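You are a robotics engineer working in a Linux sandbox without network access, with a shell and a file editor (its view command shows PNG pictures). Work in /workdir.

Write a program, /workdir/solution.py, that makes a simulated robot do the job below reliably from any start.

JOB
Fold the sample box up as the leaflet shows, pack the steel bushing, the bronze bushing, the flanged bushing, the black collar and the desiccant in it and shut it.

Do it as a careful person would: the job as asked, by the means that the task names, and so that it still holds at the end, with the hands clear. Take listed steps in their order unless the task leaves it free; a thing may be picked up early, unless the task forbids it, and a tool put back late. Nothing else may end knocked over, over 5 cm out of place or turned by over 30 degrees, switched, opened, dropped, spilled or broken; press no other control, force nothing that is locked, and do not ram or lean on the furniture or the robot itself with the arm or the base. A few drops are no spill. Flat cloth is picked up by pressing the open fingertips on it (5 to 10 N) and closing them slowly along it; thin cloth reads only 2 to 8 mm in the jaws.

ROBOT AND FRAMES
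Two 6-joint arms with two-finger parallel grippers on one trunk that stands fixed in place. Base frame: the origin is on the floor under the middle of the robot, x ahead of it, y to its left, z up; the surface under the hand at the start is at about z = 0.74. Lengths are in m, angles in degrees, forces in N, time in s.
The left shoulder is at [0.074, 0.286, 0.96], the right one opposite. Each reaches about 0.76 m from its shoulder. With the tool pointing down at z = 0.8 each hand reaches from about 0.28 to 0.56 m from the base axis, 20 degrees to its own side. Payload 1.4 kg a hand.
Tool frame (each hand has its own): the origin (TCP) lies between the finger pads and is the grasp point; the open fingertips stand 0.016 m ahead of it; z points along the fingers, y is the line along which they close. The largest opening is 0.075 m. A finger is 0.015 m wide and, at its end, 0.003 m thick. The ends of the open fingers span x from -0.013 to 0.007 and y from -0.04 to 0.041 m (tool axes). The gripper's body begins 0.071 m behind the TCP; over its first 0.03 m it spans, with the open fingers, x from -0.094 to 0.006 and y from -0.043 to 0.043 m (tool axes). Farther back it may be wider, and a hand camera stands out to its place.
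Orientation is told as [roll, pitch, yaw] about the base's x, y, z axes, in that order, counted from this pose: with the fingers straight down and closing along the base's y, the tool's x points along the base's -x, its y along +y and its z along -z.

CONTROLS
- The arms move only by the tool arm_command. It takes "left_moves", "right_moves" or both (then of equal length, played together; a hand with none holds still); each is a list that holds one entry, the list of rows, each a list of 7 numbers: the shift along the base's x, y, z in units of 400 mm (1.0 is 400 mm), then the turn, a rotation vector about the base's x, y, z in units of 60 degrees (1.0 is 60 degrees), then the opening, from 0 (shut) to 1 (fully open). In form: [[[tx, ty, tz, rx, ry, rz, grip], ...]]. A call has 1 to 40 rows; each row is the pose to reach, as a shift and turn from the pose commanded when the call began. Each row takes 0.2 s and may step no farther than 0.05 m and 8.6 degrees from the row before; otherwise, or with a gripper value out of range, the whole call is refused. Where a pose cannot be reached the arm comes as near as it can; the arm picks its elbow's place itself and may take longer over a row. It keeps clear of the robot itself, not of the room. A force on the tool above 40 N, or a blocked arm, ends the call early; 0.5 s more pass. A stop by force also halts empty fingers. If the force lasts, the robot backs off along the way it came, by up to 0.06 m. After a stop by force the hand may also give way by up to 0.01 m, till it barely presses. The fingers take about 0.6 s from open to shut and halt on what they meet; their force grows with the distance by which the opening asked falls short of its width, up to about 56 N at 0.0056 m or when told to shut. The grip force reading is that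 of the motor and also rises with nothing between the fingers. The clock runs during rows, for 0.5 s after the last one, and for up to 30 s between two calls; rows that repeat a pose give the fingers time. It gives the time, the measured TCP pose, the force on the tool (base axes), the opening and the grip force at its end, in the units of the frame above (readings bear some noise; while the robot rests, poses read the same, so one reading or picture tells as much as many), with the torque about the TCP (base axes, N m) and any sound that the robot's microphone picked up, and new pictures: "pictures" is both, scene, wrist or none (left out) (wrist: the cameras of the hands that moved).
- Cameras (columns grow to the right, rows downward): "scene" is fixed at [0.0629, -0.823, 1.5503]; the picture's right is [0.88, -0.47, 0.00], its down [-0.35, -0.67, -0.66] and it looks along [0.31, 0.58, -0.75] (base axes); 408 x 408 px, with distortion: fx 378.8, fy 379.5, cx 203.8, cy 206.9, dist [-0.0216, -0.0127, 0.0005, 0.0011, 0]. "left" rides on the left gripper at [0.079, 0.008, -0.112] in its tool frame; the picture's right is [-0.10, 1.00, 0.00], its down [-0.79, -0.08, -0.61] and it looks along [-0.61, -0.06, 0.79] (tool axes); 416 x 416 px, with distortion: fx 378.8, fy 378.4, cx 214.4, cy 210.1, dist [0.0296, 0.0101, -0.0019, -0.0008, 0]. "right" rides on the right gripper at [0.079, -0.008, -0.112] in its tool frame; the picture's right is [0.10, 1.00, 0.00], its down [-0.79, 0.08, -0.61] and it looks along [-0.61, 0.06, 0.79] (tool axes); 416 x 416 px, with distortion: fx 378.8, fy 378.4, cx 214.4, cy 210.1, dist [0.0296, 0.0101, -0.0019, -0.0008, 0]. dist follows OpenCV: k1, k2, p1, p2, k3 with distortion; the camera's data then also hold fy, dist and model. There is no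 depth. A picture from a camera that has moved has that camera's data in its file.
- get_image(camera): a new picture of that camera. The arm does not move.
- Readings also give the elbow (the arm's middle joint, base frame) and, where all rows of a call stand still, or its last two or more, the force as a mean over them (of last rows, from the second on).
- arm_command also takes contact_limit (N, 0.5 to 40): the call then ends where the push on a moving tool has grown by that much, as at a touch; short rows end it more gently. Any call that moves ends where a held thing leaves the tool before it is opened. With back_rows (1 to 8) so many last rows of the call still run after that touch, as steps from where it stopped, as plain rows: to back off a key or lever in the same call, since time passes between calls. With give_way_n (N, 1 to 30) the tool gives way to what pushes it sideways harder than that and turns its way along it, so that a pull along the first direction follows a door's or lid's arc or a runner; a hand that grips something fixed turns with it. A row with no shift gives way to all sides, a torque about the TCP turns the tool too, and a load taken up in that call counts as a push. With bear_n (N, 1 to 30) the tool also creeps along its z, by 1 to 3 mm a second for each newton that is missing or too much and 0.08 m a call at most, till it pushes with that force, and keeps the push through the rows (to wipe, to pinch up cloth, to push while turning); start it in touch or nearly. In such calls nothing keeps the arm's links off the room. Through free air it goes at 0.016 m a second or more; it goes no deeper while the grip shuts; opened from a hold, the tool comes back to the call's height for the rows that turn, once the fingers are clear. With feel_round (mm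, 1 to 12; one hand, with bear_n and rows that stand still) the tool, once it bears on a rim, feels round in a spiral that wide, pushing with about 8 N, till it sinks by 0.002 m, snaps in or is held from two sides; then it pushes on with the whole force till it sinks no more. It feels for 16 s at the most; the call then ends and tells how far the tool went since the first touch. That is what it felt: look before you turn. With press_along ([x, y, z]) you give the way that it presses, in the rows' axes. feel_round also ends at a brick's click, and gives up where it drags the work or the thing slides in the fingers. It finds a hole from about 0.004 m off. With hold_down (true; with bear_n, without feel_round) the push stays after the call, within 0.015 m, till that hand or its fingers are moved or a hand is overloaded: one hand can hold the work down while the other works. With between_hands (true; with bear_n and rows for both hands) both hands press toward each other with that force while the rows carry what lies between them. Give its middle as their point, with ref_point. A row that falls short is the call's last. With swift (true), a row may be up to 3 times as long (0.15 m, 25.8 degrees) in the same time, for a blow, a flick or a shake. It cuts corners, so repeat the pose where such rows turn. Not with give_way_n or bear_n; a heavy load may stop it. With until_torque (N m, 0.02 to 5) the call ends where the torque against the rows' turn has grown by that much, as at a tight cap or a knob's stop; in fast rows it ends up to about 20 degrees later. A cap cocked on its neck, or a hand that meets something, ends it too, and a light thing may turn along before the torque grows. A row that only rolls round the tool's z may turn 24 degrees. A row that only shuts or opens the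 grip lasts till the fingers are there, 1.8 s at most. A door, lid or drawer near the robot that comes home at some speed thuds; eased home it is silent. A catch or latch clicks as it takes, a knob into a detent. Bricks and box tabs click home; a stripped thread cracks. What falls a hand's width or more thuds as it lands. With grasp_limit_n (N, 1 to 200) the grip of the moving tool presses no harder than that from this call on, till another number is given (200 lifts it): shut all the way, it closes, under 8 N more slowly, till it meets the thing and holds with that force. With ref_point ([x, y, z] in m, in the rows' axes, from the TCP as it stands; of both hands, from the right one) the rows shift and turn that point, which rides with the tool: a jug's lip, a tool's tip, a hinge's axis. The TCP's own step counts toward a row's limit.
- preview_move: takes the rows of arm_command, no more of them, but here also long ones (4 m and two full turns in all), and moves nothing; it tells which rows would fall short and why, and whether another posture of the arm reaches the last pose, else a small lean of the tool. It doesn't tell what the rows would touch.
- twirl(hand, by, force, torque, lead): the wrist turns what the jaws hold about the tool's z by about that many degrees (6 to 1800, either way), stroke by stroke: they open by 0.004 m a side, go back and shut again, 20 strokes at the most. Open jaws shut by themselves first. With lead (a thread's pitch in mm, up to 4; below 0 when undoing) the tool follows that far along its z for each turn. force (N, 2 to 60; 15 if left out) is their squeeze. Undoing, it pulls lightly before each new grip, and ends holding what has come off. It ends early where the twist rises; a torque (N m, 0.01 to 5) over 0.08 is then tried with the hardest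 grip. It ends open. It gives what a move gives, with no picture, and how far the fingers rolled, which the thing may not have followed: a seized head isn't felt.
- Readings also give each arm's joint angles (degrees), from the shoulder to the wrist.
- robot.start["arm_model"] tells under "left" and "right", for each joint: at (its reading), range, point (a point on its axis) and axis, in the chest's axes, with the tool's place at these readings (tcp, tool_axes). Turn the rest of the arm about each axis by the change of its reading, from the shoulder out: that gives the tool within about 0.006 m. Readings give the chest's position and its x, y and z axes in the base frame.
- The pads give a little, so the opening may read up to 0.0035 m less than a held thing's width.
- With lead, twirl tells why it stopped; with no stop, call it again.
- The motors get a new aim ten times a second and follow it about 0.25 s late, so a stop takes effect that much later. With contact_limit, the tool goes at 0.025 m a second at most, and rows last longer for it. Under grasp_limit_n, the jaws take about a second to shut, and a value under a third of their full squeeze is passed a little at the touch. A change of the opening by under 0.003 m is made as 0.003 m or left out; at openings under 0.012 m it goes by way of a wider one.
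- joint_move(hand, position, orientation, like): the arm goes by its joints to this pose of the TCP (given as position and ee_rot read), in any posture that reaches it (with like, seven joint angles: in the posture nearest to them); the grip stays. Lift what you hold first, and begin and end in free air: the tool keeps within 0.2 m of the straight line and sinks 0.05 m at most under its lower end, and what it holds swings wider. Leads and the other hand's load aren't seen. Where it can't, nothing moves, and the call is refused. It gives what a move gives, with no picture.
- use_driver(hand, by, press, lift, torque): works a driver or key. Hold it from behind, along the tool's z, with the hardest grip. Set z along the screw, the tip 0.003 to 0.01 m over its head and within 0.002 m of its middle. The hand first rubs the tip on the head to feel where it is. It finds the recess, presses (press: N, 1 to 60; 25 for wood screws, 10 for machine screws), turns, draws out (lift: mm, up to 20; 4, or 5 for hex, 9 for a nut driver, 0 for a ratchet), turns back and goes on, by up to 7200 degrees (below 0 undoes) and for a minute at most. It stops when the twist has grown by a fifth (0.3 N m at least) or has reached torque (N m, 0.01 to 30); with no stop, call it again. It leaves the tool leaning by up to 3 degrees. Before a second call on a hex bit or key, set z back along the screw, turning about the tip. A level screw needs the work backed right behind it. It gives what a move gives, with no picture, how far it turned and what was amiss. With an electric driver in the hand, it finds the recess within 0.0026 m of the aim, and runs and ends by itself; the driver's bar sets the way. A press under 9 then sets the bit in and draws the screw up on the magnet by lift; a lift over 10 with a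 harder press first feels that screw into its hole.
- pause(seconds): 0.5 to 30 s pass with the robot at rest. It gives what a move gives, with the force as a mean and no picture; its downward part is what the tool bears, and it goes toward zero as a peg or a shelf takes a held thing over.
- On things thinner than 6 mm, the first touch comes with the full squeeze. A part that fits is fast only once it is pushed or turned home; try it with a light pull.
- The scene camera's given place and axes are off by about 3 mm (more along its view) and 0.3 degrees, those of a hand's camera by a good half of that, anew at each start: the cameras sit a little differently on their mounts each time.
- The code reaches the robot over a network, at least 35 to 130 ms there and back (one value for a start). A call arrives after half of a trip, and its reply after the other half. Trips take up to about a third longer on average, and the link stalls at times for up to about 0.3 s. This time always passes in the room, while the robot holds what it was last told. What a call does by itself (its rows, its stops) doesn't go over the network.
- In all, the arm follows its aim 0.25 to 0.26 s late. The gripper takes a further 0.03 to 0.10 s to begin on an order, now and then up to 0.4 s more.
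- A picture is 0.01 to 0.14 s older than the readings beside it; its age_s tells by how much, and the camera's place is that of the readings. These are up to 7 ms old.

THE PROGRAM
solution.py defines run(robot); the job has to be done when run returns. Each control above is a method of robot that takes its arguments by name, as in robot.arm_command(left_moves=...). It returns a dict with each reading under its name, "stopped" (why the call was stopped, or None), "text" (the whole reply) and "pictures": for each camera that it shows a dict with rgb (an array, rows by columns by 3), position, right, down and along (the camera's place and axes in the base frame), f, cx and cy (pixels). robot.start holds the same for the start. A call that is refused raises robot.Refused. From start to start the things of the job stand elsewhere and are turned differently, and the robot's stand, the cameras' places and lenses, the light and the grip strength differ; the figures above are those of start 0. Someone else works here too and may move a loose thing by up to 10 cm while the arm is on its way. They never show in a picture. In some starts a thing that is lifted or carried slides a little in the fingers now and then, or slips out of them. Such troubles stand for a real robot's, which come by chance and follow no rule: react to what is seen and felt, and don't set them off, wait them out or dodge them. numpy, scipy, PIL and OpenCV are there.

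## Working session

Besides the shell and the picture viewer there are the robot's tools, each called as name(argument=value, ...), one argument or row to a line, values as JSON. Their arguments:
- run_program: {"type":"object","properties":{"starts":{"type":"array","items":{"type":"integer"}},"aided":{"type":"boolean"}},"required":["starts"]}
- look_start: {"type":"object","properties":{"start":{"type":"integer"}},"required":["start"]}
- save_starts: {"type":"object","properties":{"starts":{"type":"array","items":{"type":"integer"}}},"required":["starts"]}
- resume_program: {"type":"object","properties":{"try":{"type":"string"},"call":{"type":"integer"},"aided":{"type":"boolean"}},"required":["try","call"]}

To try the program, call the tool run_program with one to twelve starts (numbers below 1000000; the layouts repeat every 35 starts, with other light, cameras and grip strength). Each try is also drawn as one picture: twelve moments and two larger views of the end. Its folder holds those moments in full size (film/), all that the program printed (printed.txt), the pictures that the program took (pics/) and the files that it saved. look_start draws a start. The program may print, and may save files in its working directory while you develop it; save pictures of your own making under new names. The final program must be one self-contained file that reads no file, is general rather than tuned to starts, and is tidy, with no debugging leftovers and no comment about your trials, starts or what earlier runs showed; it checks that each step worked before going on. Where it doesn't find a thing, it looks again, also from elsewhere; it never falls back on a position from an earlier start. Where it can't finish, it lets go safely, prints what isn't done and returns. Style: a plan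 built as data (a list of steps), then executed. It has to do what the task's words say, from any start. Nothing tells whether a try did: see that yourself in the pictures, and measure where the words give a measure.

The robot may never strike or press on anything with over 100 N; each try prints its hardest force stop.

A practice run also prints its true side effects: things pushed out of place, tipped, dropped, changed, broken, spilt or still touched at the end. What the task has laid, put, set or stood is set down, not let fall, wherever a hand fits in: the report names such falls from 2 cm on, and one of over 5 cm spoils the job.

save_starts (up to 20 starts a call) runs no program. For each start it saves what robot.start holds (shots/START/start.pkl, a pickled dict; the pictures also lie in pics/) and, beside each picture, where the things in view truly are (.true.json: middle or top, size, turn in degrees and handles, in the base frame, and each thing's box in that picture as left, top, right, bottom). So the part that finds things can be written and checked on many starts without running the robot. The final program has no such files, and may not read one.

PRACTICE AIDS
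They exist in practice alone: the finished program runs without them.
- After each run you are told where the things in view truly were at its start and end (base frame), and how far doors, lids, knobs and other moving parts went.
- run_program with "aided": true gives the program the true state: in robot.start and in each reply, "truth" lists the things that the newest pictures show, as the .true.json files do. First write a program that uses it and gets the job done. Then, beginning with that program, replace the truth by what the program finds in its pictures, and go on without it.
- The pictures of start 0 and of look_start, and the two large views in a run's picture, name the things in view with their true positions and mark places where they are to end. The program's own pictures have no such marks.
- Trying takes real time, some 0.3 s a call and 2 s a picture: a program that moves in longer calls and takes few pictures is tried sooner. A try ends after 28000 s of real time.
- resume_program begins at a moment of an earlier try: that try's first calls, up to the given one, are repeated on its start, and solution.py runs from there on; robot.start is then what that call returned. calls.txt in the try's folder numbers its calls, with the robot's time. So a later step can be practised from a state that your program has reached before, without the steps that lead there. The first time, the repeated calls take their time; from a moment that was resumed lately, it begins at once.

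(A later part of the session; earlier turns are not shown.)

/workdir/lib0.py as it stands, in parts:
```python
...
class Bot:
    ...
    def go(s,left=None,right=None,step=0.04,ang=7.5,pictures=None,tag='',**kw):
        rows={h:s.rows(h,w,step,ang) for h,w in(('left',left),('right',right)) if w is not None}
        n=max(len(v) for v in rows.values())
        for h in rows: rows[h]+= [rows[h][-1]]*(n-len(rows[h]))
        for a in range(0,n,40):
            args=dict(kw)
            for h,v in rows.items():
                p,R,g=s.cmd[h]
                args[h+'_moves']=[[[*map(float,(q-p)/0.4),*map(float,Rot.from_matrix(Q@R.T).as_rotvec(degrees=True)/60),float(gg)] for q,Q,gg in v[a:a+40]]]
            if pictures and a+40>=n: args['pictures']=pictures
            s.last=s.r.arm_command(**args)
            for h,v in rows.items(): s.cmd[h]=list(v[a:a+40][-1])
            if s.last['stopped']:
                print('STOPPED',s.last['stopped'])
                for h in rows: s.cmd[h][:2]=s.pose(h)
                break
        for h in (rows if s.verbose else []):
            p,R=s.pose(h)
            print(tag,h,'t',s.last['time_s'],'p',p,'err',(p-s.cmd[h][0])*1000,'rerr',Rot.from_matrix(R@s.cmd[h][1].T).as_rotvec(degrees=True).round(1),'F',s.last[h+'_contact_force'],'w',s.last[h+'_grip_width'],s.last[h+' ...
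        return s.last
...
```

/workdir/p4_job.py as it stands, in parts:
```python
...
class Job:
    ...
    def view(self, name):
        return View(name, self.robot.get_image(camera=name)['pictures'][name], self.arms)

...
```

```bash
cd /workdir && cat > strip.py <<'E'
import sys,glob,os
from PIL import Image, ImageDraw
n=lambda f:int(os.path.basename(f).split('_')[0])
d,a,b=sys.argv[1],int(sys.argv[2]),int(sys.argv[3])
W=int(sys.argv[4]) if len(sys.argv)>4 else 208
fs=sorted(glob.glob(d+'/pics/*.png'),key=n)
fs=fs[a:b or None] if a<0 else [f for f in fs if a<=n(f)<=b]
C=1248//W
im=Image.new('RGB',(W*C,W*((len(fs)+C-1)//C)))
for k,f in enumerate(fs):
    t=Image.open(f).convert('RGB').resize((W,W)); ImageDraw.Draw(t).text((3,3),os.path.basename(f),fill=(255,255,0)); im.paste(t,(k%C*W,k//C*W))
im.save('m1.png')
E
python strip.py runs/116_start116 -36 0; tail -150 runs/116_start116/calls.txt | awk '{printf "%s:%s(%d) ", $1,$4,$2}' | sed 's/arm_command/A/g; s/get_image/I/g; s/preview_move/P/g'; cat p4_job.py
```

```text
978:A(2659) 979:I(2659) 980:A(2661) 981:A(2663) 982:A(2663) 983:A(2664) 984:A(2671) 985:A(2672) 986:A(2674) 987:A(2675) 988:A(2677) 989:A(2679) 990:A(2680) 991:I(2680) 992:A(2685) 993:A(2689) 994:A(2690) 995:I(2690) 996:A(2692) 997:A(2693) 998:A(2695) 999:A(2696) 1000:A(2697) 1001:A(2700) 1002:A(2701) 1003:I(2701) 1004:A(2703) 1005:A(2704) 1006:A(2706) 1007:A(2707) 1008:A(2709) 1009:I(2709) 1010:A(2714) 1011:I(2714) 1012:A(2719) 1013:I(2719) 1014:A(2722) 1015:I(2722) 1016:A(2726) 1017:I(2726) 1018:A(2732) 1019:I(2732) 1020:A(2738) 1021:I(2738) 1022:A(2742) 1023:I(2742) 1024:A(2747) 1025:A(2748) 1026:A(2754) 1027:A(2755) 1028:A(2757) 1029:A(2758) 1030:A(2760) 1031:A(2761) 1032:A(2762) 1033:A(2767) 1034:A(2769) 1035:A(2770) 1036:A(2772) 1037:A(2776) 1038:A(2777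) 1039:A(2778) 1040:A(2780) 1041:A(2784) 1042:A(2787) 1043:I(2787) 1044:A(2793) 1045:I(2793) 1046:A(2802) 1047:A(2805) 1048:I(2805) 1049:A(2809) 1050:I(2809) 1051:A(2814) 1052:A(2821) 1053:I(2821) 1054:A(2826) 1055:I(2826) 1056:A(2832) 1057:I(2832) 1058:A(2839) 1059:I(2839) 1060:A(2846) 1061:I(2846) 1062:A(2851) 1063:A(2853) 1064:A(2859) 1065:A(2860) 1066:A(2861) 1067:A(2862) 1068:A(2864) 1069:A(2865) 1070:A(2866) 1071:A(2870) 1072:A(2872) 1073:A(2873) 1074:A(2875) 1075:A(2879) 1076:A(2880) 1077:A(2881) 1078:A(2883) 1079:A(2887) 1080:A(2890) 1081:I(2890) 1082:A(2896) 1083:I(2896) 1084:A(2904) 1085:A(2908) 1086:I(2908) 1087:A(2915) 1088:I(2915) 1089:A(2918) 1090:A(2920) 1091:I(2920) 1092:A(2924) 1093:I(2924) 1094:A(2930) 1095:I(2930) 1096:A(2937) 1097:I(2937) 1098:A(2942) 1099:I(2942) 1100:A(2949) 1101:A(2951) 1102:A(2957) 1103:A(2958) 1104:A(2960) 1105:A(2961) 1106:A(2963) 1107:A(2964) 1108:A(2965) 1109:A(2969) 1110:A(2970) 1111:A(2972) 1112:A(2974) 1113:A(2978) 1114:A(2979) 1115:A(2980) 1116:A(2982) 1117:A(2986) 1118:A(2989) 1119:I(2989) 1120:A(2994) 1121:I(2994) 1122:A(3003) 1123:A(3007) 1124:I(3007) 1125:A(3014) 1126:I(3014) 1127:A(3016) 

# ---------------------------------------------------------------- the work place

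PARK = {'left': np.array([0.27, 0.33, 0.93]), 'right': np.array([0.30, -0.42, 0.93])}
CAMERA = np.array([0.079, 0, -0.128])                  # from the fingertips, in tool axes
STAND = 0.5, 0.08                                      # a looking hand keeps off the leaflet's stand, beyond this x and right of this y


@functools.lru_cache
def hand_points(width):
    """Points on the surface of a hand, in tool axes from between the fingertips."""
    heights, backs, thicknesses = np.transpose(FINGER)
    points = [(x, s * (width / 2 + y), -h) for h in (0, 8, 16, 24, 34, 44, 54, 66, 78) for s in (-1, 1)
              for x in np.linspace(6, np.interp(h, heights, backs), 2 + h // 12) for y in (0, np.interp(h, heights, thicknesses))]
    points += [(x, y, z) for x in np.linspace(-94, 6, 9) for y in np.linspace(-43, 43, 8) for z in (-87, -117)]
    points += [(x, y, z) for x in (62, 76, 90, 105) for y in (-24, -8, 8, 24) for z in (-118, -138, -160)]
    return np.array(points) * MM


class Job:
    """The robot's hands and what is known of the box, the parts on the table (m) and those packed (mm in the box's axes)."""

    def __init__(self, robot):
        self.robot, self.box, self.parts, self.doubts, self.heard = robot, Box(), {}, {}, ''
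        self.hands = {name: Hand(self, name) for name in PARK}
        self.left, self.right = self.hands.values()
        self.arms = {name: hand.arm for name, hand in self.hands.items()}
        self.sight = Sight(self.arms, self.box)
        self.first_views = {name: View(name, picture, self.arms) for name, picture in robot.start['pictures'].items()}
        self.table_edge, self.standoff, self.packed = 0., 0., {}

    def take(self, reply):
        for arm in self.arms.values():
            arm.read(reply)
        self.heard += str(reply.get('heard', ''))
        return reply

    def view(self, name):
        return View(name, self.robot.get_image(camera=name)['pictures'][name], self.arms)

    def other(self, hand):
        return self.left if hand is self.right else self.right

    def park(self, hand):
        if np.linalg.norm(hand.arm.pose()[0] - PARK[hand.name]) > 0.04:
            hand.travel(dict(p=PARK[hand.name], R=DOWN), height=85)

    def alone(self, hand):
        self.park(self.other(hand))
        return hand

    def room(self, w, width, skip=None):
        """How far (mm) a hand at this way point stays from the box's panels and the parts."""
        return self.gap(w['p'] + hand_points(round(width)) @ w['R'].T, skip)

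    def gap(self, points, skip=None):
        gaps = []
        for name, (R, t) in self.box.frames().items():
            if name != 'base':
                local = (points - t) @ R
                gaps.append(np.linalg.norm(local - np.clip(local, SLABS[name].min(0), SLABS[name].max(0)), axis=1).min() / MM)
        for name, xy in {**self.parts, **{name: self.box.at(*at, 0)[:2] for name, at in self.packed.items()}}.items():
            if name != skip:
                beside = np.linalg.norm(points[:, :2] - xy, axis=1) / MM - PARTS[name].diameter / 2
                over = (points[:, 2] - TABLE) / MM - PARTS[name].height - CARD
                gaps.append(np.hypot(np.maximum(beside, 0), np.maximum(over, 0)).min())
        return min(gaps)

    def apart(self, hand, w):
        """Whether an arm at this way point keeps well off the other one where that is parked."""
        arm, other = hand.arm, self.other(hand).arm
        parked = other.spine(other.posture(dict(p=PARK[other.hand], R=DOWN)))
        return np.linalg.norm(arm.spine(arm.posture(w))[:, None] - parked, axis=2).min() > 0.18

    def viewpoints(self, hand, target, distance):
        """The poses in reach from which the hand's camera has the target in clear view."""
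        arm = hand.arm
        for swing, tilt in [(s, t) for t in (0, 22) for s in (0, 50, -50, 95, -95)] + [(0, -18), (0, 36)]:
            R = facing(arm.bearing(target) + swing, tilt)
            w = dict(p=target - R @ (distance * SIGHTLINE + CAMERA), R=R, grip=OPEN)
            if (w['p'][0] < STAND[0] or w['p'][1] > STAND[1]) and w['p'][2] > TABLE + 0.055:
                if self.room(w, OPEN) > 20 and self.gap(w['p'] + CAMERA[None] @ R.T) > 100 and arm.reach([w]) and self.apart(hand, w):
                    yield w

    def view_from(self, hand, w):
        hand.travel(dict(w, rows=2))
        return self.view(hand.name)

    def imagine(self, hand, w):
        """The view that the hand's camera would have from a way point."""
        view = copy.copy(self.first_views[hand.name])
        view.q = hand.arm.posture(w) - hand.arm.offset
        self.sight.place(view)
        return view

    def telling_views(self, hand, count, distances=(0.25,)):
        """Pictures of the box from where they tell the most."""
        panels = ['base', *list(self.doubts)[:2]] if self.doubts else ['base', 'top', 'lid', 'near side', 'far side']
        corners = dict(zip(PANELS, self.box.corners()))
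        poses = [w for name in panels for d in distances for w in self.viewpoints(hand, corners[name].mean(0), d)]
        if not poses:
            raise Trouble(f'the {hand.name} hand cannot look at the box')
        return [self.view_from(hand, poses[k]) for k in self.sight.best_views([self.imagine(hand, w) for w in poses], count)]

    def expect(self, shift, spin, hinges=None):
        """Notes what a move should do: the box may slip (mm, degrees), and hinges end at (angle, lowest, highest)."""
        self.sight.loosen(shift, spin)
        for name, (angle, low, high) in (hinges or {}).items():
            self.doubts[name] = low, high
            self.sight.settle(name, angle, (high - low) / 4)

    def digest(self, views):
        """Takes in pictures of the box, unless they don't show it near where it was."""
        state, cov = self.sight.get(), self.sight.cov.copy()
        for view in views:
            self.sight.place(view)
            for at in self.packed.values():
                fill(view.free, view.project(self.box.at(*at, 0) + AROUND), 0)
        if self.sight.update(views, self.doubts) < 0.11:
            return True
        self.sight.set(state)
        self.sight.cov = cov
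        return False

    def search(self, hand, swing=48):
        """Looks for the box all over the table: with the scene camera, and if that isn't enough with a hand's too."""
        views, spots = [self.view('scene')], [np.array([0.44, y, TABLE]) for y in (-0.2, -0.4, 0)]
        while self.sight.find_box(views, swing) < 0.4:
            if not spots:
                raise Trouble('the box is not to be seen')
            views += [self.view_from(hand, w) for w in list(self.viewpoints(hand, spots.pop(0), 0.34))[:2]]
        self.sight.loosen(20, 6)
        self.sight.update(views)

    def look(self, hand, count=2):
        """Measures where the box is and how far its hinges are folded."""
        if not self.digest(self.telling_views(hand, count)):
            self.search(hand)
            if not self.digest(self.telling_views(hand, count + 1)):
                raise Trouble('the box does not look as it should')
        self.doubts = {}

    def arrive(self, hand, pose, height=60):
        """Brings the hand to pose(), which goes with the box, and makes sure from there that the box is still in place."""
        for _ in range(3):
            w = pose()
            hand.travel(w, height, settle=1)
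            self.sight.loosen(1, 0.3)
            if not self.digest([self.view(hand.name)]):
                self.search(hand)
                self.look(hand)
            elif np.linalg.norm(pose()['p'] - w['p']) < 8 * MM:
                return hand.move(pose())
        raise Trouble('the box does not stay where it was seen')

    def box_stays(self, hand):
        """Whether the hand's camera, looking past the part that it holds, shows the box where it was."""
        view, before = self.view(hand.name), self.box.corners()[0]
        fill(view.free, view.project(view.tcp + 1.2 * AROUND * [1, 1, 1.6] - 0.034 * Z), 0)
        self.sight.loosen(2, 0.6)
        return self.digest([view]) and np.abs(self.box.corners()[0] - before).max() < 8 * MM

    def on_box(self, xy):
        return self.box.local([*xy, TABLE])[:2]

    def in_box(self, xy):
        return (np.abs(self.on_box(xy)) < (95, 80)).all()

    def spot_parts(self, views, names, floor=TABLE):
        """The places of those of the named parts that the pictures show, in the box or outside it as floor tells."""
        spots = []
        for view in views:
            self.sight.place(view)
            for score, name, xy in view.rings(names, *view.field(floor), floor):
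                if self.in_box(xy) == (floor > TABLE):
                    near = [spot for spot in spots if np.linalg.norm(next(iter(spot.values()))[1] - xy) < 0.02]
                    spots += [] if near else [{}]
                    spot = (near or spots[-1:])[0]
                    spot[name] = max(spot.get(name, (0, xy)), (score, xy), key=lambda entry: entry[0])
        scores = np.array([[spot.get(name, (0,))[0] for spot in spots] for name in names]).reshape(len(names), -1)
        pairs = zip(*linear_sum_assignment(scores, maximize=True))
        return {names[i]: spots[j][names[i]][1] for i, j in pairs if scores[i, j] > 0.42}

    def sight_part(self, hand, name, xy, floor=0):
        """Where a part near xy stands for this hand, or None. How large it looks tells how far away it is."""
        view = self.view(hand.name)
        self.sight.place(view)
        found = [(score, spot) for height in range(-8, 7, 2)
                 for score, _, spot in view.rings([name], xy, 0.055, TABLE + (floor + height) * MM) if np.linalg.norm(spot - xy) < 0.035]
        best, at = max(found, default=(0, xy), key=lambda entry: entry[0])
        if best > 0.42:
            return np.mean([spot for score, spot in found if score > best - 0.06 and np.linalg.norm(spot - at) < 0.015], 0)
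        return None

    def survey(self):
        """Looks over the table, each time where it is least well seen so far, till all parts that are not yet packed are found."""
        names, views, found = [name for name in PARTS if name not in self.packed], [], {}
        cells = np.mgrid[0.24:0.77:0.02, -0.5:0.45:0.02, TABLE:1].reshape(3, -1).T
        targets = np.mgrid[0.3:0.75:0.1, -0.4:0.45:0.13, TABLE:1].reshape(3, -1).T + np.random.uniform(-0.03, 0.03) * (X + Y)
        poses = [(hand, w) for hand in (self.right, self.left) for target in targets for w in self.viewpoints(self.alone(hand), target, 0.35)]
        clear = np.array([self.imagine(hand, w).clarity(cells) for hand, w in poses])
        need = np.where(cells[:, 1] > self.box.origin[1] + 0.12, 1, 0.05)
        while len(views) < (5 if len(found) == len(names) else 16):
            k = np.argmax(clear @ need)
            need, clear[k] = need * (1 - 0.85 * clear[k]), 0
            views.append(self.view_from(self.alone(poses[k][0]), poses[k][1]))
            found = self.spot_parts(views, names)
        self.parts = found

    def let_go(self):
        """Opens both hands and takes them clear of the work."""
        for hand in (self.right, self.left):
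            if self.room(hand.here(), hand.arm.width) < 20 or hand.arm.pose()[0][2] < TABLE + 0.05:
                with contextlib.suppress(Trouble, self.robot.Refused):
                    hand.arm.forget(hand.arm.aim)
                    hand.persist(dict(grip=min(OPEN, hand.arm.width + 16), rows=4, rough=True))
                    hand.persist(above(drawn_back(hand.here(), 45), 15, rough=True))
        for hand in (self.right, self.left, self.right):
            with contextlib.suppress(Trouble, self.robot.Refused):
                self.park(hand)
```

View /workdir/m1.png

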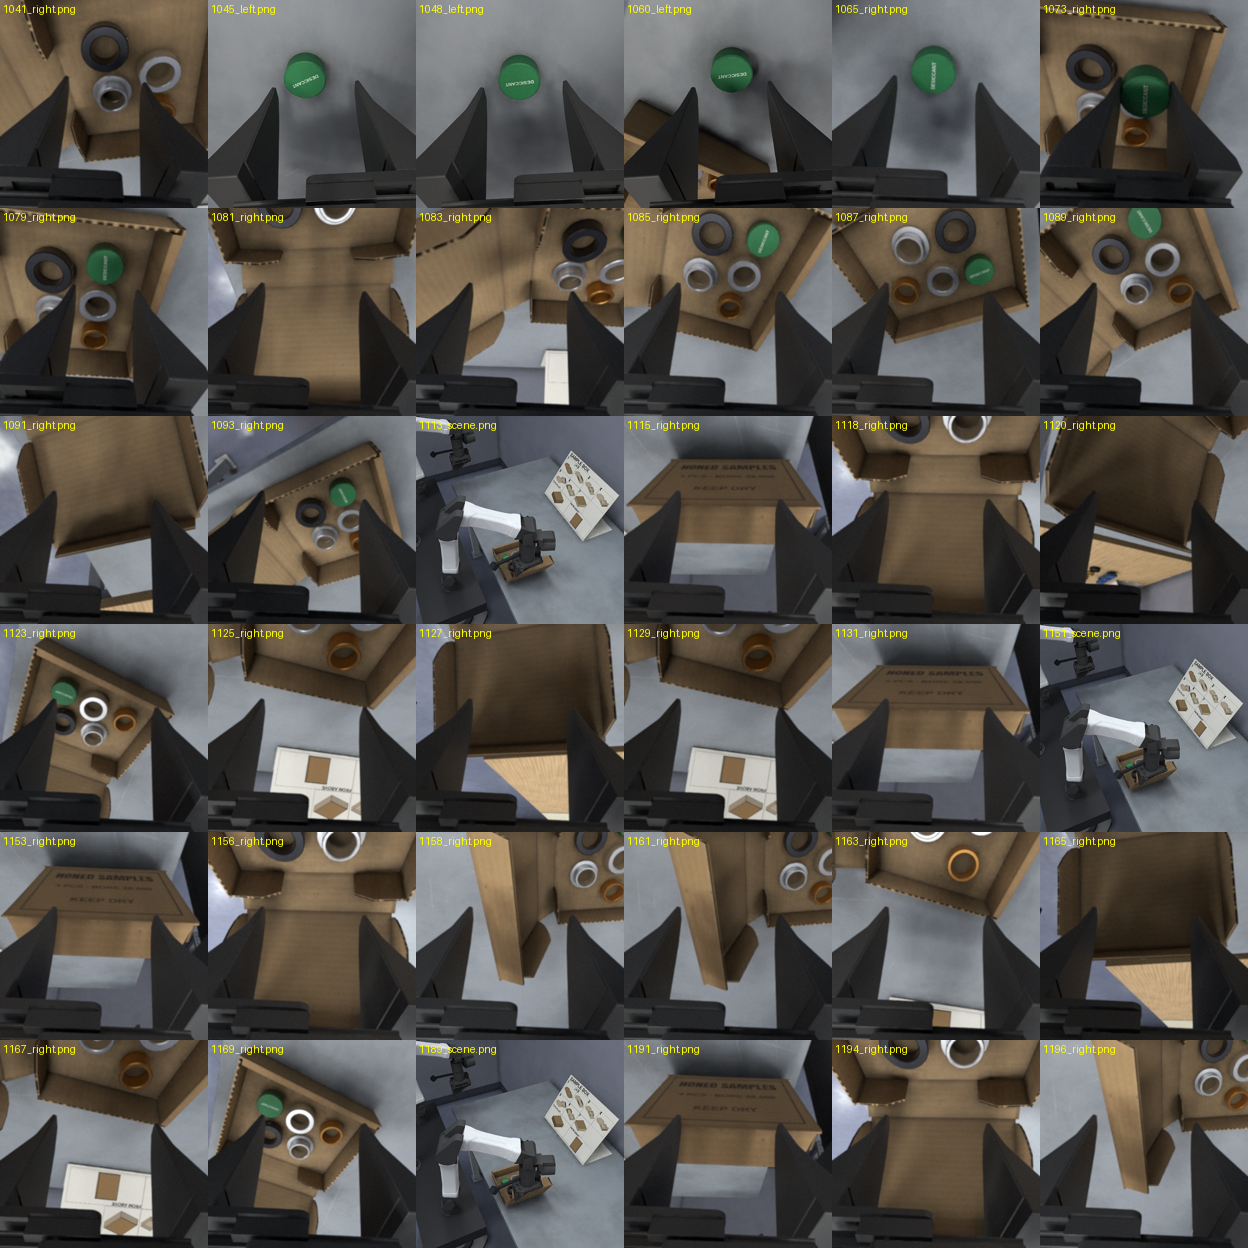

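```bash
cd /workdir && cat p5_fold.py
```

```text
# ---------------------------------------------------------------- finding and placing the blank

FLAT_Y, WALLED_Y = -0.29, -0.23                        # the box's place for the right hand alone, and for both hands
FAR_X = 0.39                                           # as far out as lets the right hand round the box's far side
NEAR_X = 0.41                                          # as far in as keeps the arms off the trunk at its near side and front


def find_blank(job):
    job.park(job.left)
    job.park(job.right)
    job.search(job.right, 180)


def calibrate(job, name):
    """Learns from pictures of the blank how far the hand truly is from where it is read."""
    hand = job.alone(job.hands[name])
    views = job.telling_views(hand, 8, (0.22, 0.31))
    job.sight.find_fingertips(views)
    job.expect(1, 0.3)
    if not job.digest(views):
        job.search(hand)
        raise Trouble(f'the {name} camera does not find the blank')


def find_table_edge(job):
    """The table ends at the first line toward the robot along which most of the pictures change colour."""
    hand, xs = job.alone(job.right), np.arange(0.36, 0.22, -0.002)
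    poses = [next(job.viewpoints(hand, np.array([0.3, y, TABLE]), 0.32), None) for y in (-0.4, -0.2, 0)]
    views = [job.view_from(hand, w) for w in poses if w] + [job.view('scene')]
    for view in views:
        job.sight.place(view)
    steps = np.array([view.steps_along(xs) for view in views])
    votes = cv2.dilate(np.uint8(steps > 0.1), np.ones((1, 7), np.uint8)).sum(0)
    edge = votes > np.isfinite(steps).sum(0) / 2
    job.table_edge = xs[np.argmax(edge)] - 0.01 if edge.any() else xs[-1]


def drag(job, goal, press=12):
    """Slides the flat blank to the goal under the open fingertips. It follows only half their turn, and only while it slides."""
    hand, box = job.right, job.box
    on = lambda spot: dict(p=box.at(*spot, CARD), R=box.R @ DOWN, grip=OPEN)
    spot = hand.choose([(-20, -50), (-40, -70), (-45, -120), (-45, -180)], lambda s: [above(on(s), 60), on(s)])[0]
    job.arrive(hand, lambda: above(on(spot), 30))
    spin = np.clip(-box.yaw, -24, 24)
    shift = goal + turn(Z, box.yaw + 0.8 * spin) @ [*spot, CARD] * MM - on(spot)['p']
    loop, share = 0.025 * (abs(spin) > 10 + 100 * np.linalg.norm(shift)), np.linspace(0, 1, 18)
    path = [on(spot)['p'] + 1.06 * shift * f + loop * (turn(Z, 360 * f) @ Y - Y) for f in share]
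    way = [dict(p=p, R=turn(Z, box.yaw + 2.2 * spin * f) @ DOWN, push=press * (0.43 * unit(p - last) - Z))
           for last, p, f in zip(path, path[1:], share[1:])]
    hand.move(above(on(spot), 6), settle=1)
    hand.bear(on(spot), press)
    hand.persist(dict(way[0], rows=2), *way[1:], dict(rows=2), step=0.014)
    hand.move(dict(push=NONE, rows=2), above(way[-1], 90, push=NONE))
    job.expect(8 + 100 * np.linalg.norm(shift), 1.5 + 0.25 * abs(spin))
    box.origin, box.yaw = goal, box.yaw + 0.8 * spin
    job.digest([job.view('scene')])


def slide(job, goal, name='far side'):
    """Pinches a raised side, which stands it upright, and slides the box by it to the goal, if there is one."""
    hand, box, wall = job.right, job.box, Crease(job, name)
    grasp = lambda z: wall.free(26 * cos(wall.start), z, 0, grip=36)
    moved = lambda w: dict(p=w['p'], R=w['R']) if goal is None else dict(p=goal + box.local(w['p']) * MM, R=box.R.T @ w['R'])
    wall.choose(lambda: [grasp(70), grasp(26), moved(grasp(27)), moved(grasp(70))])
    job.arrive(hand, lambda: grasp(64))
    hand.move(grasp(26))
    hand.pinch(25, 1, 7, name)
    if goal is not None:
        hand.move(moved(grasp(27)), step=0.015, twist=3, settle=1)
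    hand.jaws(30)
    hand.move(moved(grasp(80)))
    if goal is not None:
        box.origin, box.yaw = goal, 0.
    front = box.angle['front']
    job.expect(4, 2, {name: (max(83, wall.start), 80, 90), **({'front': (front, front - 20, front + 4)} if 5 < front < 70 else {})})


def place_box(job, side, y, slack=1):
    """Brings the box square to where a hand can work on that side of it with the table under its fingers."""
    x = {'far': FAR_X + job.right.arm.shift[0],
         'near': np.clip(job.table_edge + 0.127, NEAR_X + job.right.arm.shift[0], 0.445) + job.standoff,
         'front': min(NEAR_X + job.left.arm.shift[0], job.table_edge + 0.21) + job.standoff}[side]
    walled = job.box.angle['far side'] > 70
    for _ in range(6):
        if (np.abs([*job.box.origin[:2] - (x, y), job.box.yaw]) < slack * np.array([0.013, 0.016, 5 if walled else 15])).all():
            return
        job.alone(job.right)
        (slide if walled else drag)(job, np.array([x, y, TABLE]))
        job.look(job.right)
    raise Trouble('the box does not slide into place')


# ---------------------------------------------------------------- folding panels up from the table

# name: a point of the hinge, the length from there (mm), the side it is worked from,
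# the angle at which it must come to rest, and how far it is first bent over for that
CREASES = {
    'far side': ((96.5, 0), 47.3, 'far', 82, 147),
    'near side': ((-96.5, 0), 47.3, 'near', 82, 158),
    'inner': ((-22, 132), 49.5, 'far', 70, 132),
    'front': ((-12, 81.6), 55.3, 'far', 28, 80),
    'far wing': ((91.9, -219), 38.1, 'far', 84, 143),
    'near wing': ((-91.9, -219), 38.1, 'near', 86, 148),
    'flap': ((-20, -281.5), 38.5, 'near', 74, 131),
}


class Crease:
    """The right hand across a hinge. x runs outward from the hinge and z up, in mm; roll leans the hand inward."""

    def __init__(self, job, name):
        self.job, self.hand, self.box, self.name = job, job.right, job.box, name
        self.hinge, self.length = CREASES[name][:2]
        self.out = np.array([*PANELS[name][2], 0.])
        self.start = max(0., self.box.angle[name] + (self.box.angle['top'] if name == 'inner' else 0))
        self.camera, self.pitch, self.bent = 1, 0, 0

    def free(self, x, z, roll, **more):
        """The middle between the fingertips at x, z."""
        down, side = self.out * sin(roll) - Z * cos(roll), np.cross(self.out, Z) * self.camera
        R = self.box.R @ np.array([side, np.cross(down, side), down]).T @ turn(Y, self.pitch)
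        p = self.box.at([*self.hinge, z + 5.5 * abs(sin(self.pitch))] + self.out * x)
        return {'p': p, 'R': R, 'push': NONE, **more}

    def planted(self, inset, roll, width, press=0, **more):
        """The inner fingertip presses on the card, inset from the hinge."""
        x, z = -inset + width / 2 * cos(roll), CARD + width / 2 * sin(roll)
        return self.free(x, z, roll, **{'push': -press * Z, 'at': self.camera * width / 2, **more})

    def choose(self, poses):
        """Settles which way round the hand stands and how it leans along the hinge; gives how many poses are in reach."""
        def stood(stance):
            self.pitch, self.camera = stance
            return poses()
        ways = (1,) if self.name in ('flap', 'far wing') else (1, -1)      # there its body must keep off the panel raised before
        (self.pitch, self.camera), n = self.hand.choose([(p, c) for p in (0, 8, -8, 16, -16) for c in ways], stood)
        return n

    def expect(self, angle, high):
        """The inner wall shares its angle with the wall's top, which takes the first part of it."""
        top = min(0.8 * angle, 24) if self.name == 'inner' else 0
        self.job.expect(7, 1.5, {self.name: (angle - top, 0, high), **({'top': (top, 0, 80 if angle > 45 else 36)} if top else {})})

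    def prise(self, inset=7, squeeze=14, span=44, level=-3, gap=7, press=24):
        """One fingertip holds the card down by the hinge; the other squeezes the panel's edge and levers it up."""
        hand, L, start = self.hand, self.length, self.start
        touch = (L * cos(start) + inset) * cos(level) + (L * sin(start) - CARD) * sin(level)
        wide = lambda up: above(self.planted(inset, level, touch + gap, grip=touch + gap), up)

        def lifted(angle):
            edge, up = np.array([inset + L * cos(angle), L * sin(angle) - CARD]), L * sin(start)
            width, push = np.sqrt(edge @ edge - up ** 2), -press * (Z + 0.15 * self.box.R @ self.out)
            return self.planted(inset, angle_of(*edge) - angle_of(width, up), width, push=push, rows=4)

        angles, slipped = start + np.arange(14, span + 1, 6), L - (4.2 if squeeze > 10 else 10)
        n = self.choose(lambda: [wide(60), wide(0)] + [lifted(a) for a in angles]) - 2
        self.job.arrive(hand, lambda: wide(18))
        hand.move(wide(10), settle=1)
        self.expect(0.4 * span, 36)
        hand.bear(wide(3), press, self.camera * touch / 4)
        for roll in np.arange(level, 2, 1.5):          # friction may hold the outer finger till the roll takes weight off it
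            w = self.planted(inset, roll, touch, press, at=self.camera * touch / 4, grip=slipped - 0.8, rows=3)
            hand.persist(w, dict(rows=3), grasp_limit_n=squeeze)
            if hand.arm.width < touch:
                break
        for angle in angles[:max(n, 2)]:
            hand.persist(lifted(angle), dict(rows=12))
            if hand.arm.width < slipped:
                break
        else:
            hand.wait(10)
        hand.persist(self.planted(inset, 8, OPEN, press, grip=OPEN, ramp=True, rows=6), dict(push=NONE, rows=2),
                     above(self.planted(inset, 0, OPEN), 60))

    def straddle(self, inset=10, press=20):
        """Like prise for the front wall, which the outer finger takes by the foot of the standing inner wall."""
        hand, box, L, start = self.hand, self.box, self.length, self.start
        level = -3 if start < 5 else -1.5

        def lifted(angle):
            corner, up = np.array([inset + L * cos(angle), L * sin(angle)]), L * sin(start)
            width = np.sqrt(corner @ corner - up ** 2)
            push = -press * (Z + 0.15 * box.R @ self.out)
            return self.planted(inset, angle_of(*corner) - angle_of(width, up) + level, width, push=push, rows=3)

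        def over(up):
            edge = box.local(box.on('inner', 0, 185, 0)[0])[1] - self.hinge[1]
            return above(self.planted(min(inset, 68 - edge) if up > 20 else inset, 0, OPEN, grip=OPEN), up)

        angles = np.arange(start, 26 if start < 5 else 80, 4)
        angles = angles[:self.choose(lambda: [over(85)] + [lifted(a) for a in angles]) - 1]
        self.job.arrive(hand, lambda: over(80), height=90)
        hand.move(over(30), above(self.planted(inset, level, OPEN), 10), settle=1)
        self.job.expect(8, 2, {'front': (0.6 * (angles[-1] - 10), 0, 50), 'inner': (box.angle['inner'], 60, 85)})
        hand.bear(above(self.planted(inset, level, OPEN), 3), press, self.camera * OPEN / 4)
        hand.persist(dict(p=lifted(start)['p'], grip=0, rows=3), dict(rows=4), grasp_limit_n=8)
        hand.persist(*[lifted(a) for a in angles])
        hand.wait(10)
        rest = max(start, 0.64 * (angles[-1] - 10)) + 3
        hand.persist(*[lifted(a) for a in np.linspace(angles[-1], rest, 4)])
        hand.persist(dict(push=NONE, rows=2), above(hand.here(), 3, grip=OPEN, rows=4), above(self.planted(inset, 0, OPEN), 95))

    def bend(self, over):
        """The jaws close over the raised edge while the hand rises, which stands the panel up; leaning on sets the crease."""
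        hand, L, start = self.hand, self.length, self.start
        bite = min(L * (0.4 if start > 55 else 0.45), L * sin(start))
        radius, deep = L - bite - 2, bite > 12
        gap = lambda a: min(L, (bite + CARD * cos(a)) * cos(a) / sin(a) + CARD * sin(a))
        rise = lambda a: self.free(L * cos(a) - gap(a) / 2, L * sin(a) - bite + 1.5, 0 if a > 30 else -2,
                                   push=-np.interp(a, [35, 50], [7, 3]) * (start < 55) * Z, at=0)
        astride = lambda up: above(rise(start), up, push=NONE, grip=min(OPEN, gap(start) + 24))
        lean = lambda a: self.free(-radius * sin(a), radius * cos(a), a, push=-(9 if self.name == 'inner' else 3) * Z, at=0)
        rolls = np.arange(over - 90, 0, -3)[::-1] if deep else []
        self.choose(lambda: [astride(60), astride(0), rise(90)] + [lean(a) for a in rolls if a < 46 or start > 40])
        self.job.arrive(hand, lambda: astride(bite + 12))
        hand.move(dict(astride(0), rows=3), settle=1)
        self.expect(*((max(start, 0.64 * (over - 14)), 92) if deep else (26, 55)))
        hand.persist(dict(rise(start), rows=4), dict(grip=0, rows=8, ramp=True), grasp_limit_n=40)
        for angle in np.linspace(start, 90 if deep else 50, 5)[1:]:
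            if hand.arm.width > 4.5:
                hand.persist(dict(rise(angle), rows=3))
        if deep:
            radius = np.clip(self.box.local(hand.arm.pose()[0])[2] - 2, 8, radius + 4)
            rolls = rolls[:max(1, hand.arm.reach([lean(a) for a in rolls if a < 28 or radius > 11.5]))]
            hand.persist(dict(lean(0), rows=3), *[lean(a) for a in rolls])
        self.bent = 90 + rolls[-1] if deep and hand.arm.width < 4.5 else 0
        hand.wait(15)
        hand.persist(*[lean(a) for a in rolls[::-2]], lean(-5) if deep else {})
        hand.persist(dict(grip=50, push=NONE, rows=3), self.free(10, 75, 0))

    def sweep(self, over, press=24):
        """One fingertip stands on the card well inside the hinge; the other sweeps the panel far over."""
        hand, inset = self.hand, min(1.25 * self.length, 66 - self.length * cos(self.start))
        stood = lambda width, press: self.planted(inset, np.interp(width - inset, [-6, 17], [roll, 6]), width, press, grip=width)
        for roll in (30, 26, 22, 18):
            widths = np.arange(inset * sin(over) / sin(over - roll), OPEN - 3, 4)[::-1]
            if self.choose(lambda: [above(stood(OPEN, 0), 60), stood(OPEN, 0), stood(inset - 6, 0), stood(widths[-1], 0)]) == 4:
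                break
        self.job.arrive(hand, lambda: above(stood(OPEN, 0), 56))
        hand.move(above(stood(OPEN, 0), 10), settle=1)
        self.expect(85, 95)
        hand.bear(above(stood(OPEN, 0), 3), press, self.camera * OPEN / 2)
        hand.persist(*[dict(stood(width, press), rows=3) for width in widths], dict(rows=4), grasp_limit_n=14)
        self.bent = over if hand.arm.width < widths[-1] + 5 else 0
        hand.wait(15)
        hand.persist(*[dict(stood(width, press), rows=2) for width in widths[-2::-1]], stood(OPEN, press), dict(push=NONE, rows=2),
                     above(stood(OPEN, 0), 60))


def fold_up(job, name, y):
    """Raises a panel stage by stage, and bends it over farther and farther till it stays up."""
    side, goal, over, firm = *CREASES[name][2:], name in ('inner', 'front')
    for stage in range(12):
        if firm and Crease(job, name).start > goal:
            return
        place_box(job, side, y)
        crease = Crease(job, name)
        job.alone(job.right)
        if name == 'front':
            crease.straddle()
        elif name == 'inner' and crease.start < 20:
            crease.prise(15, *((11, 32) if crease.start < 3 else (8, 70)))
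        elif crease.length * sin(crease.start) < (8 if side == 'far' and stage % 3 < 2 else 4.6):
            if side == 'far' and crease.start > 3.5:   # a stretched arm presses weakly, so the hinge has to stop the inner finger
                crease.prise(inset=(1, -2.5)[stage % 2], squeeze=10, level=-4, gap=10)
            else:
                crease.prise()
        elif side == 'near' and name != 'flap' and crease.start > 64:
            crease.sweep(over)
        else:
            crease.bend(over)
        job.look(job.right)
        firm = firm or crease.bent > min(over - 4, 140)
        goal -= 0.5 * (crease.start > 64 or crease.bent > 140)
        if crease.bent > over - 4:
            over = min(over + np.clip(3 + (goal - Crease(job, name).start) / 0.64, 0, 8), 165)
    raise Trouble(f'the {name} does not stay up')


def fold_wing(job, name):
    """The wings' rub on the sides is what holds the lid shut, so a wing that stays up too far is eased back."""
    fold_up(job, name, WALLED_Y)
    if job.box.angle[name] > 89:
        Crease(job, name).bend(91)
        job.look(job.right)


def fold_ear(job, side, end):
    """Pinches an ear and turns it in, while bearing on the base's other corner so that the blank cannot spin."""
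    hand, box, name = job.alone(job.right), job.box, f'{side} {end} ear'
    sx, sy = (-1 if side == 'near' else 1), (1 if end == 'front' else -1)

    def pose(angle, press=0, lean=88):
        p, R = box.on(name, sx * 122, sy * (113 + 5 * sx), **{name.replace(' ', '_'): angle, f'{side}_side': lean})
        camera = unit(R[:, 1] * [1, 1, 0]) * sx * sy
        moment = np.cross(box.at(sx * 96.5, -sy * 81.6, 0) - p, -press * Z)
        return dict(p=p, R=np.array([camera, np.cross(-Z, camera), -Z]).T, push=-press * Z, at=0, moment=moment)

    for _ in range(4):
        if box.angle[name] > 77:
            return
        place_box(job, side, FLAT_Y)
        start, lean = box.angle[name], box.angle[f'{side} side']
        job.arrive(hand, lambda: above(pose(start, 0, lean), 35, grip=40))
        hand.move(pose(start, 0, lean), settle=1)
        hand.pinch(56, 1, 7, name)
        low, yaw = (hand.arm.pose()[0] - hand.here()['p'])[2] / MM, box.yaw
        way = [above(pose(angle, 6), min(low, 2)) for angle in np.arange(start, 143, 5)]
        way = way[:max(1, hand.arm.reach(way))]
        job.expect(5, 2.5, {name: (82, 0, 88), f'{side} side': (83, 78, 88)})
        hand.move(dict(way[0], rows=4), *way)
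        hand.wait(10)
        hand.move(*way[:-12:-1])
        hand.persist(dict(push=NONE, moment=NONE, rows=3), dict(grip=24, rows=4), above(hand.here(), 55))
        job.look(hand)
        if abs(box.yaw - yaw) > 5:
            job.sight.settle(name, min(box.angle[name], max(start, 83 - 0.8 * abs(box.yaw - yaw))), 4)
    raise Trouble(f'the {name} does not stay in')
```

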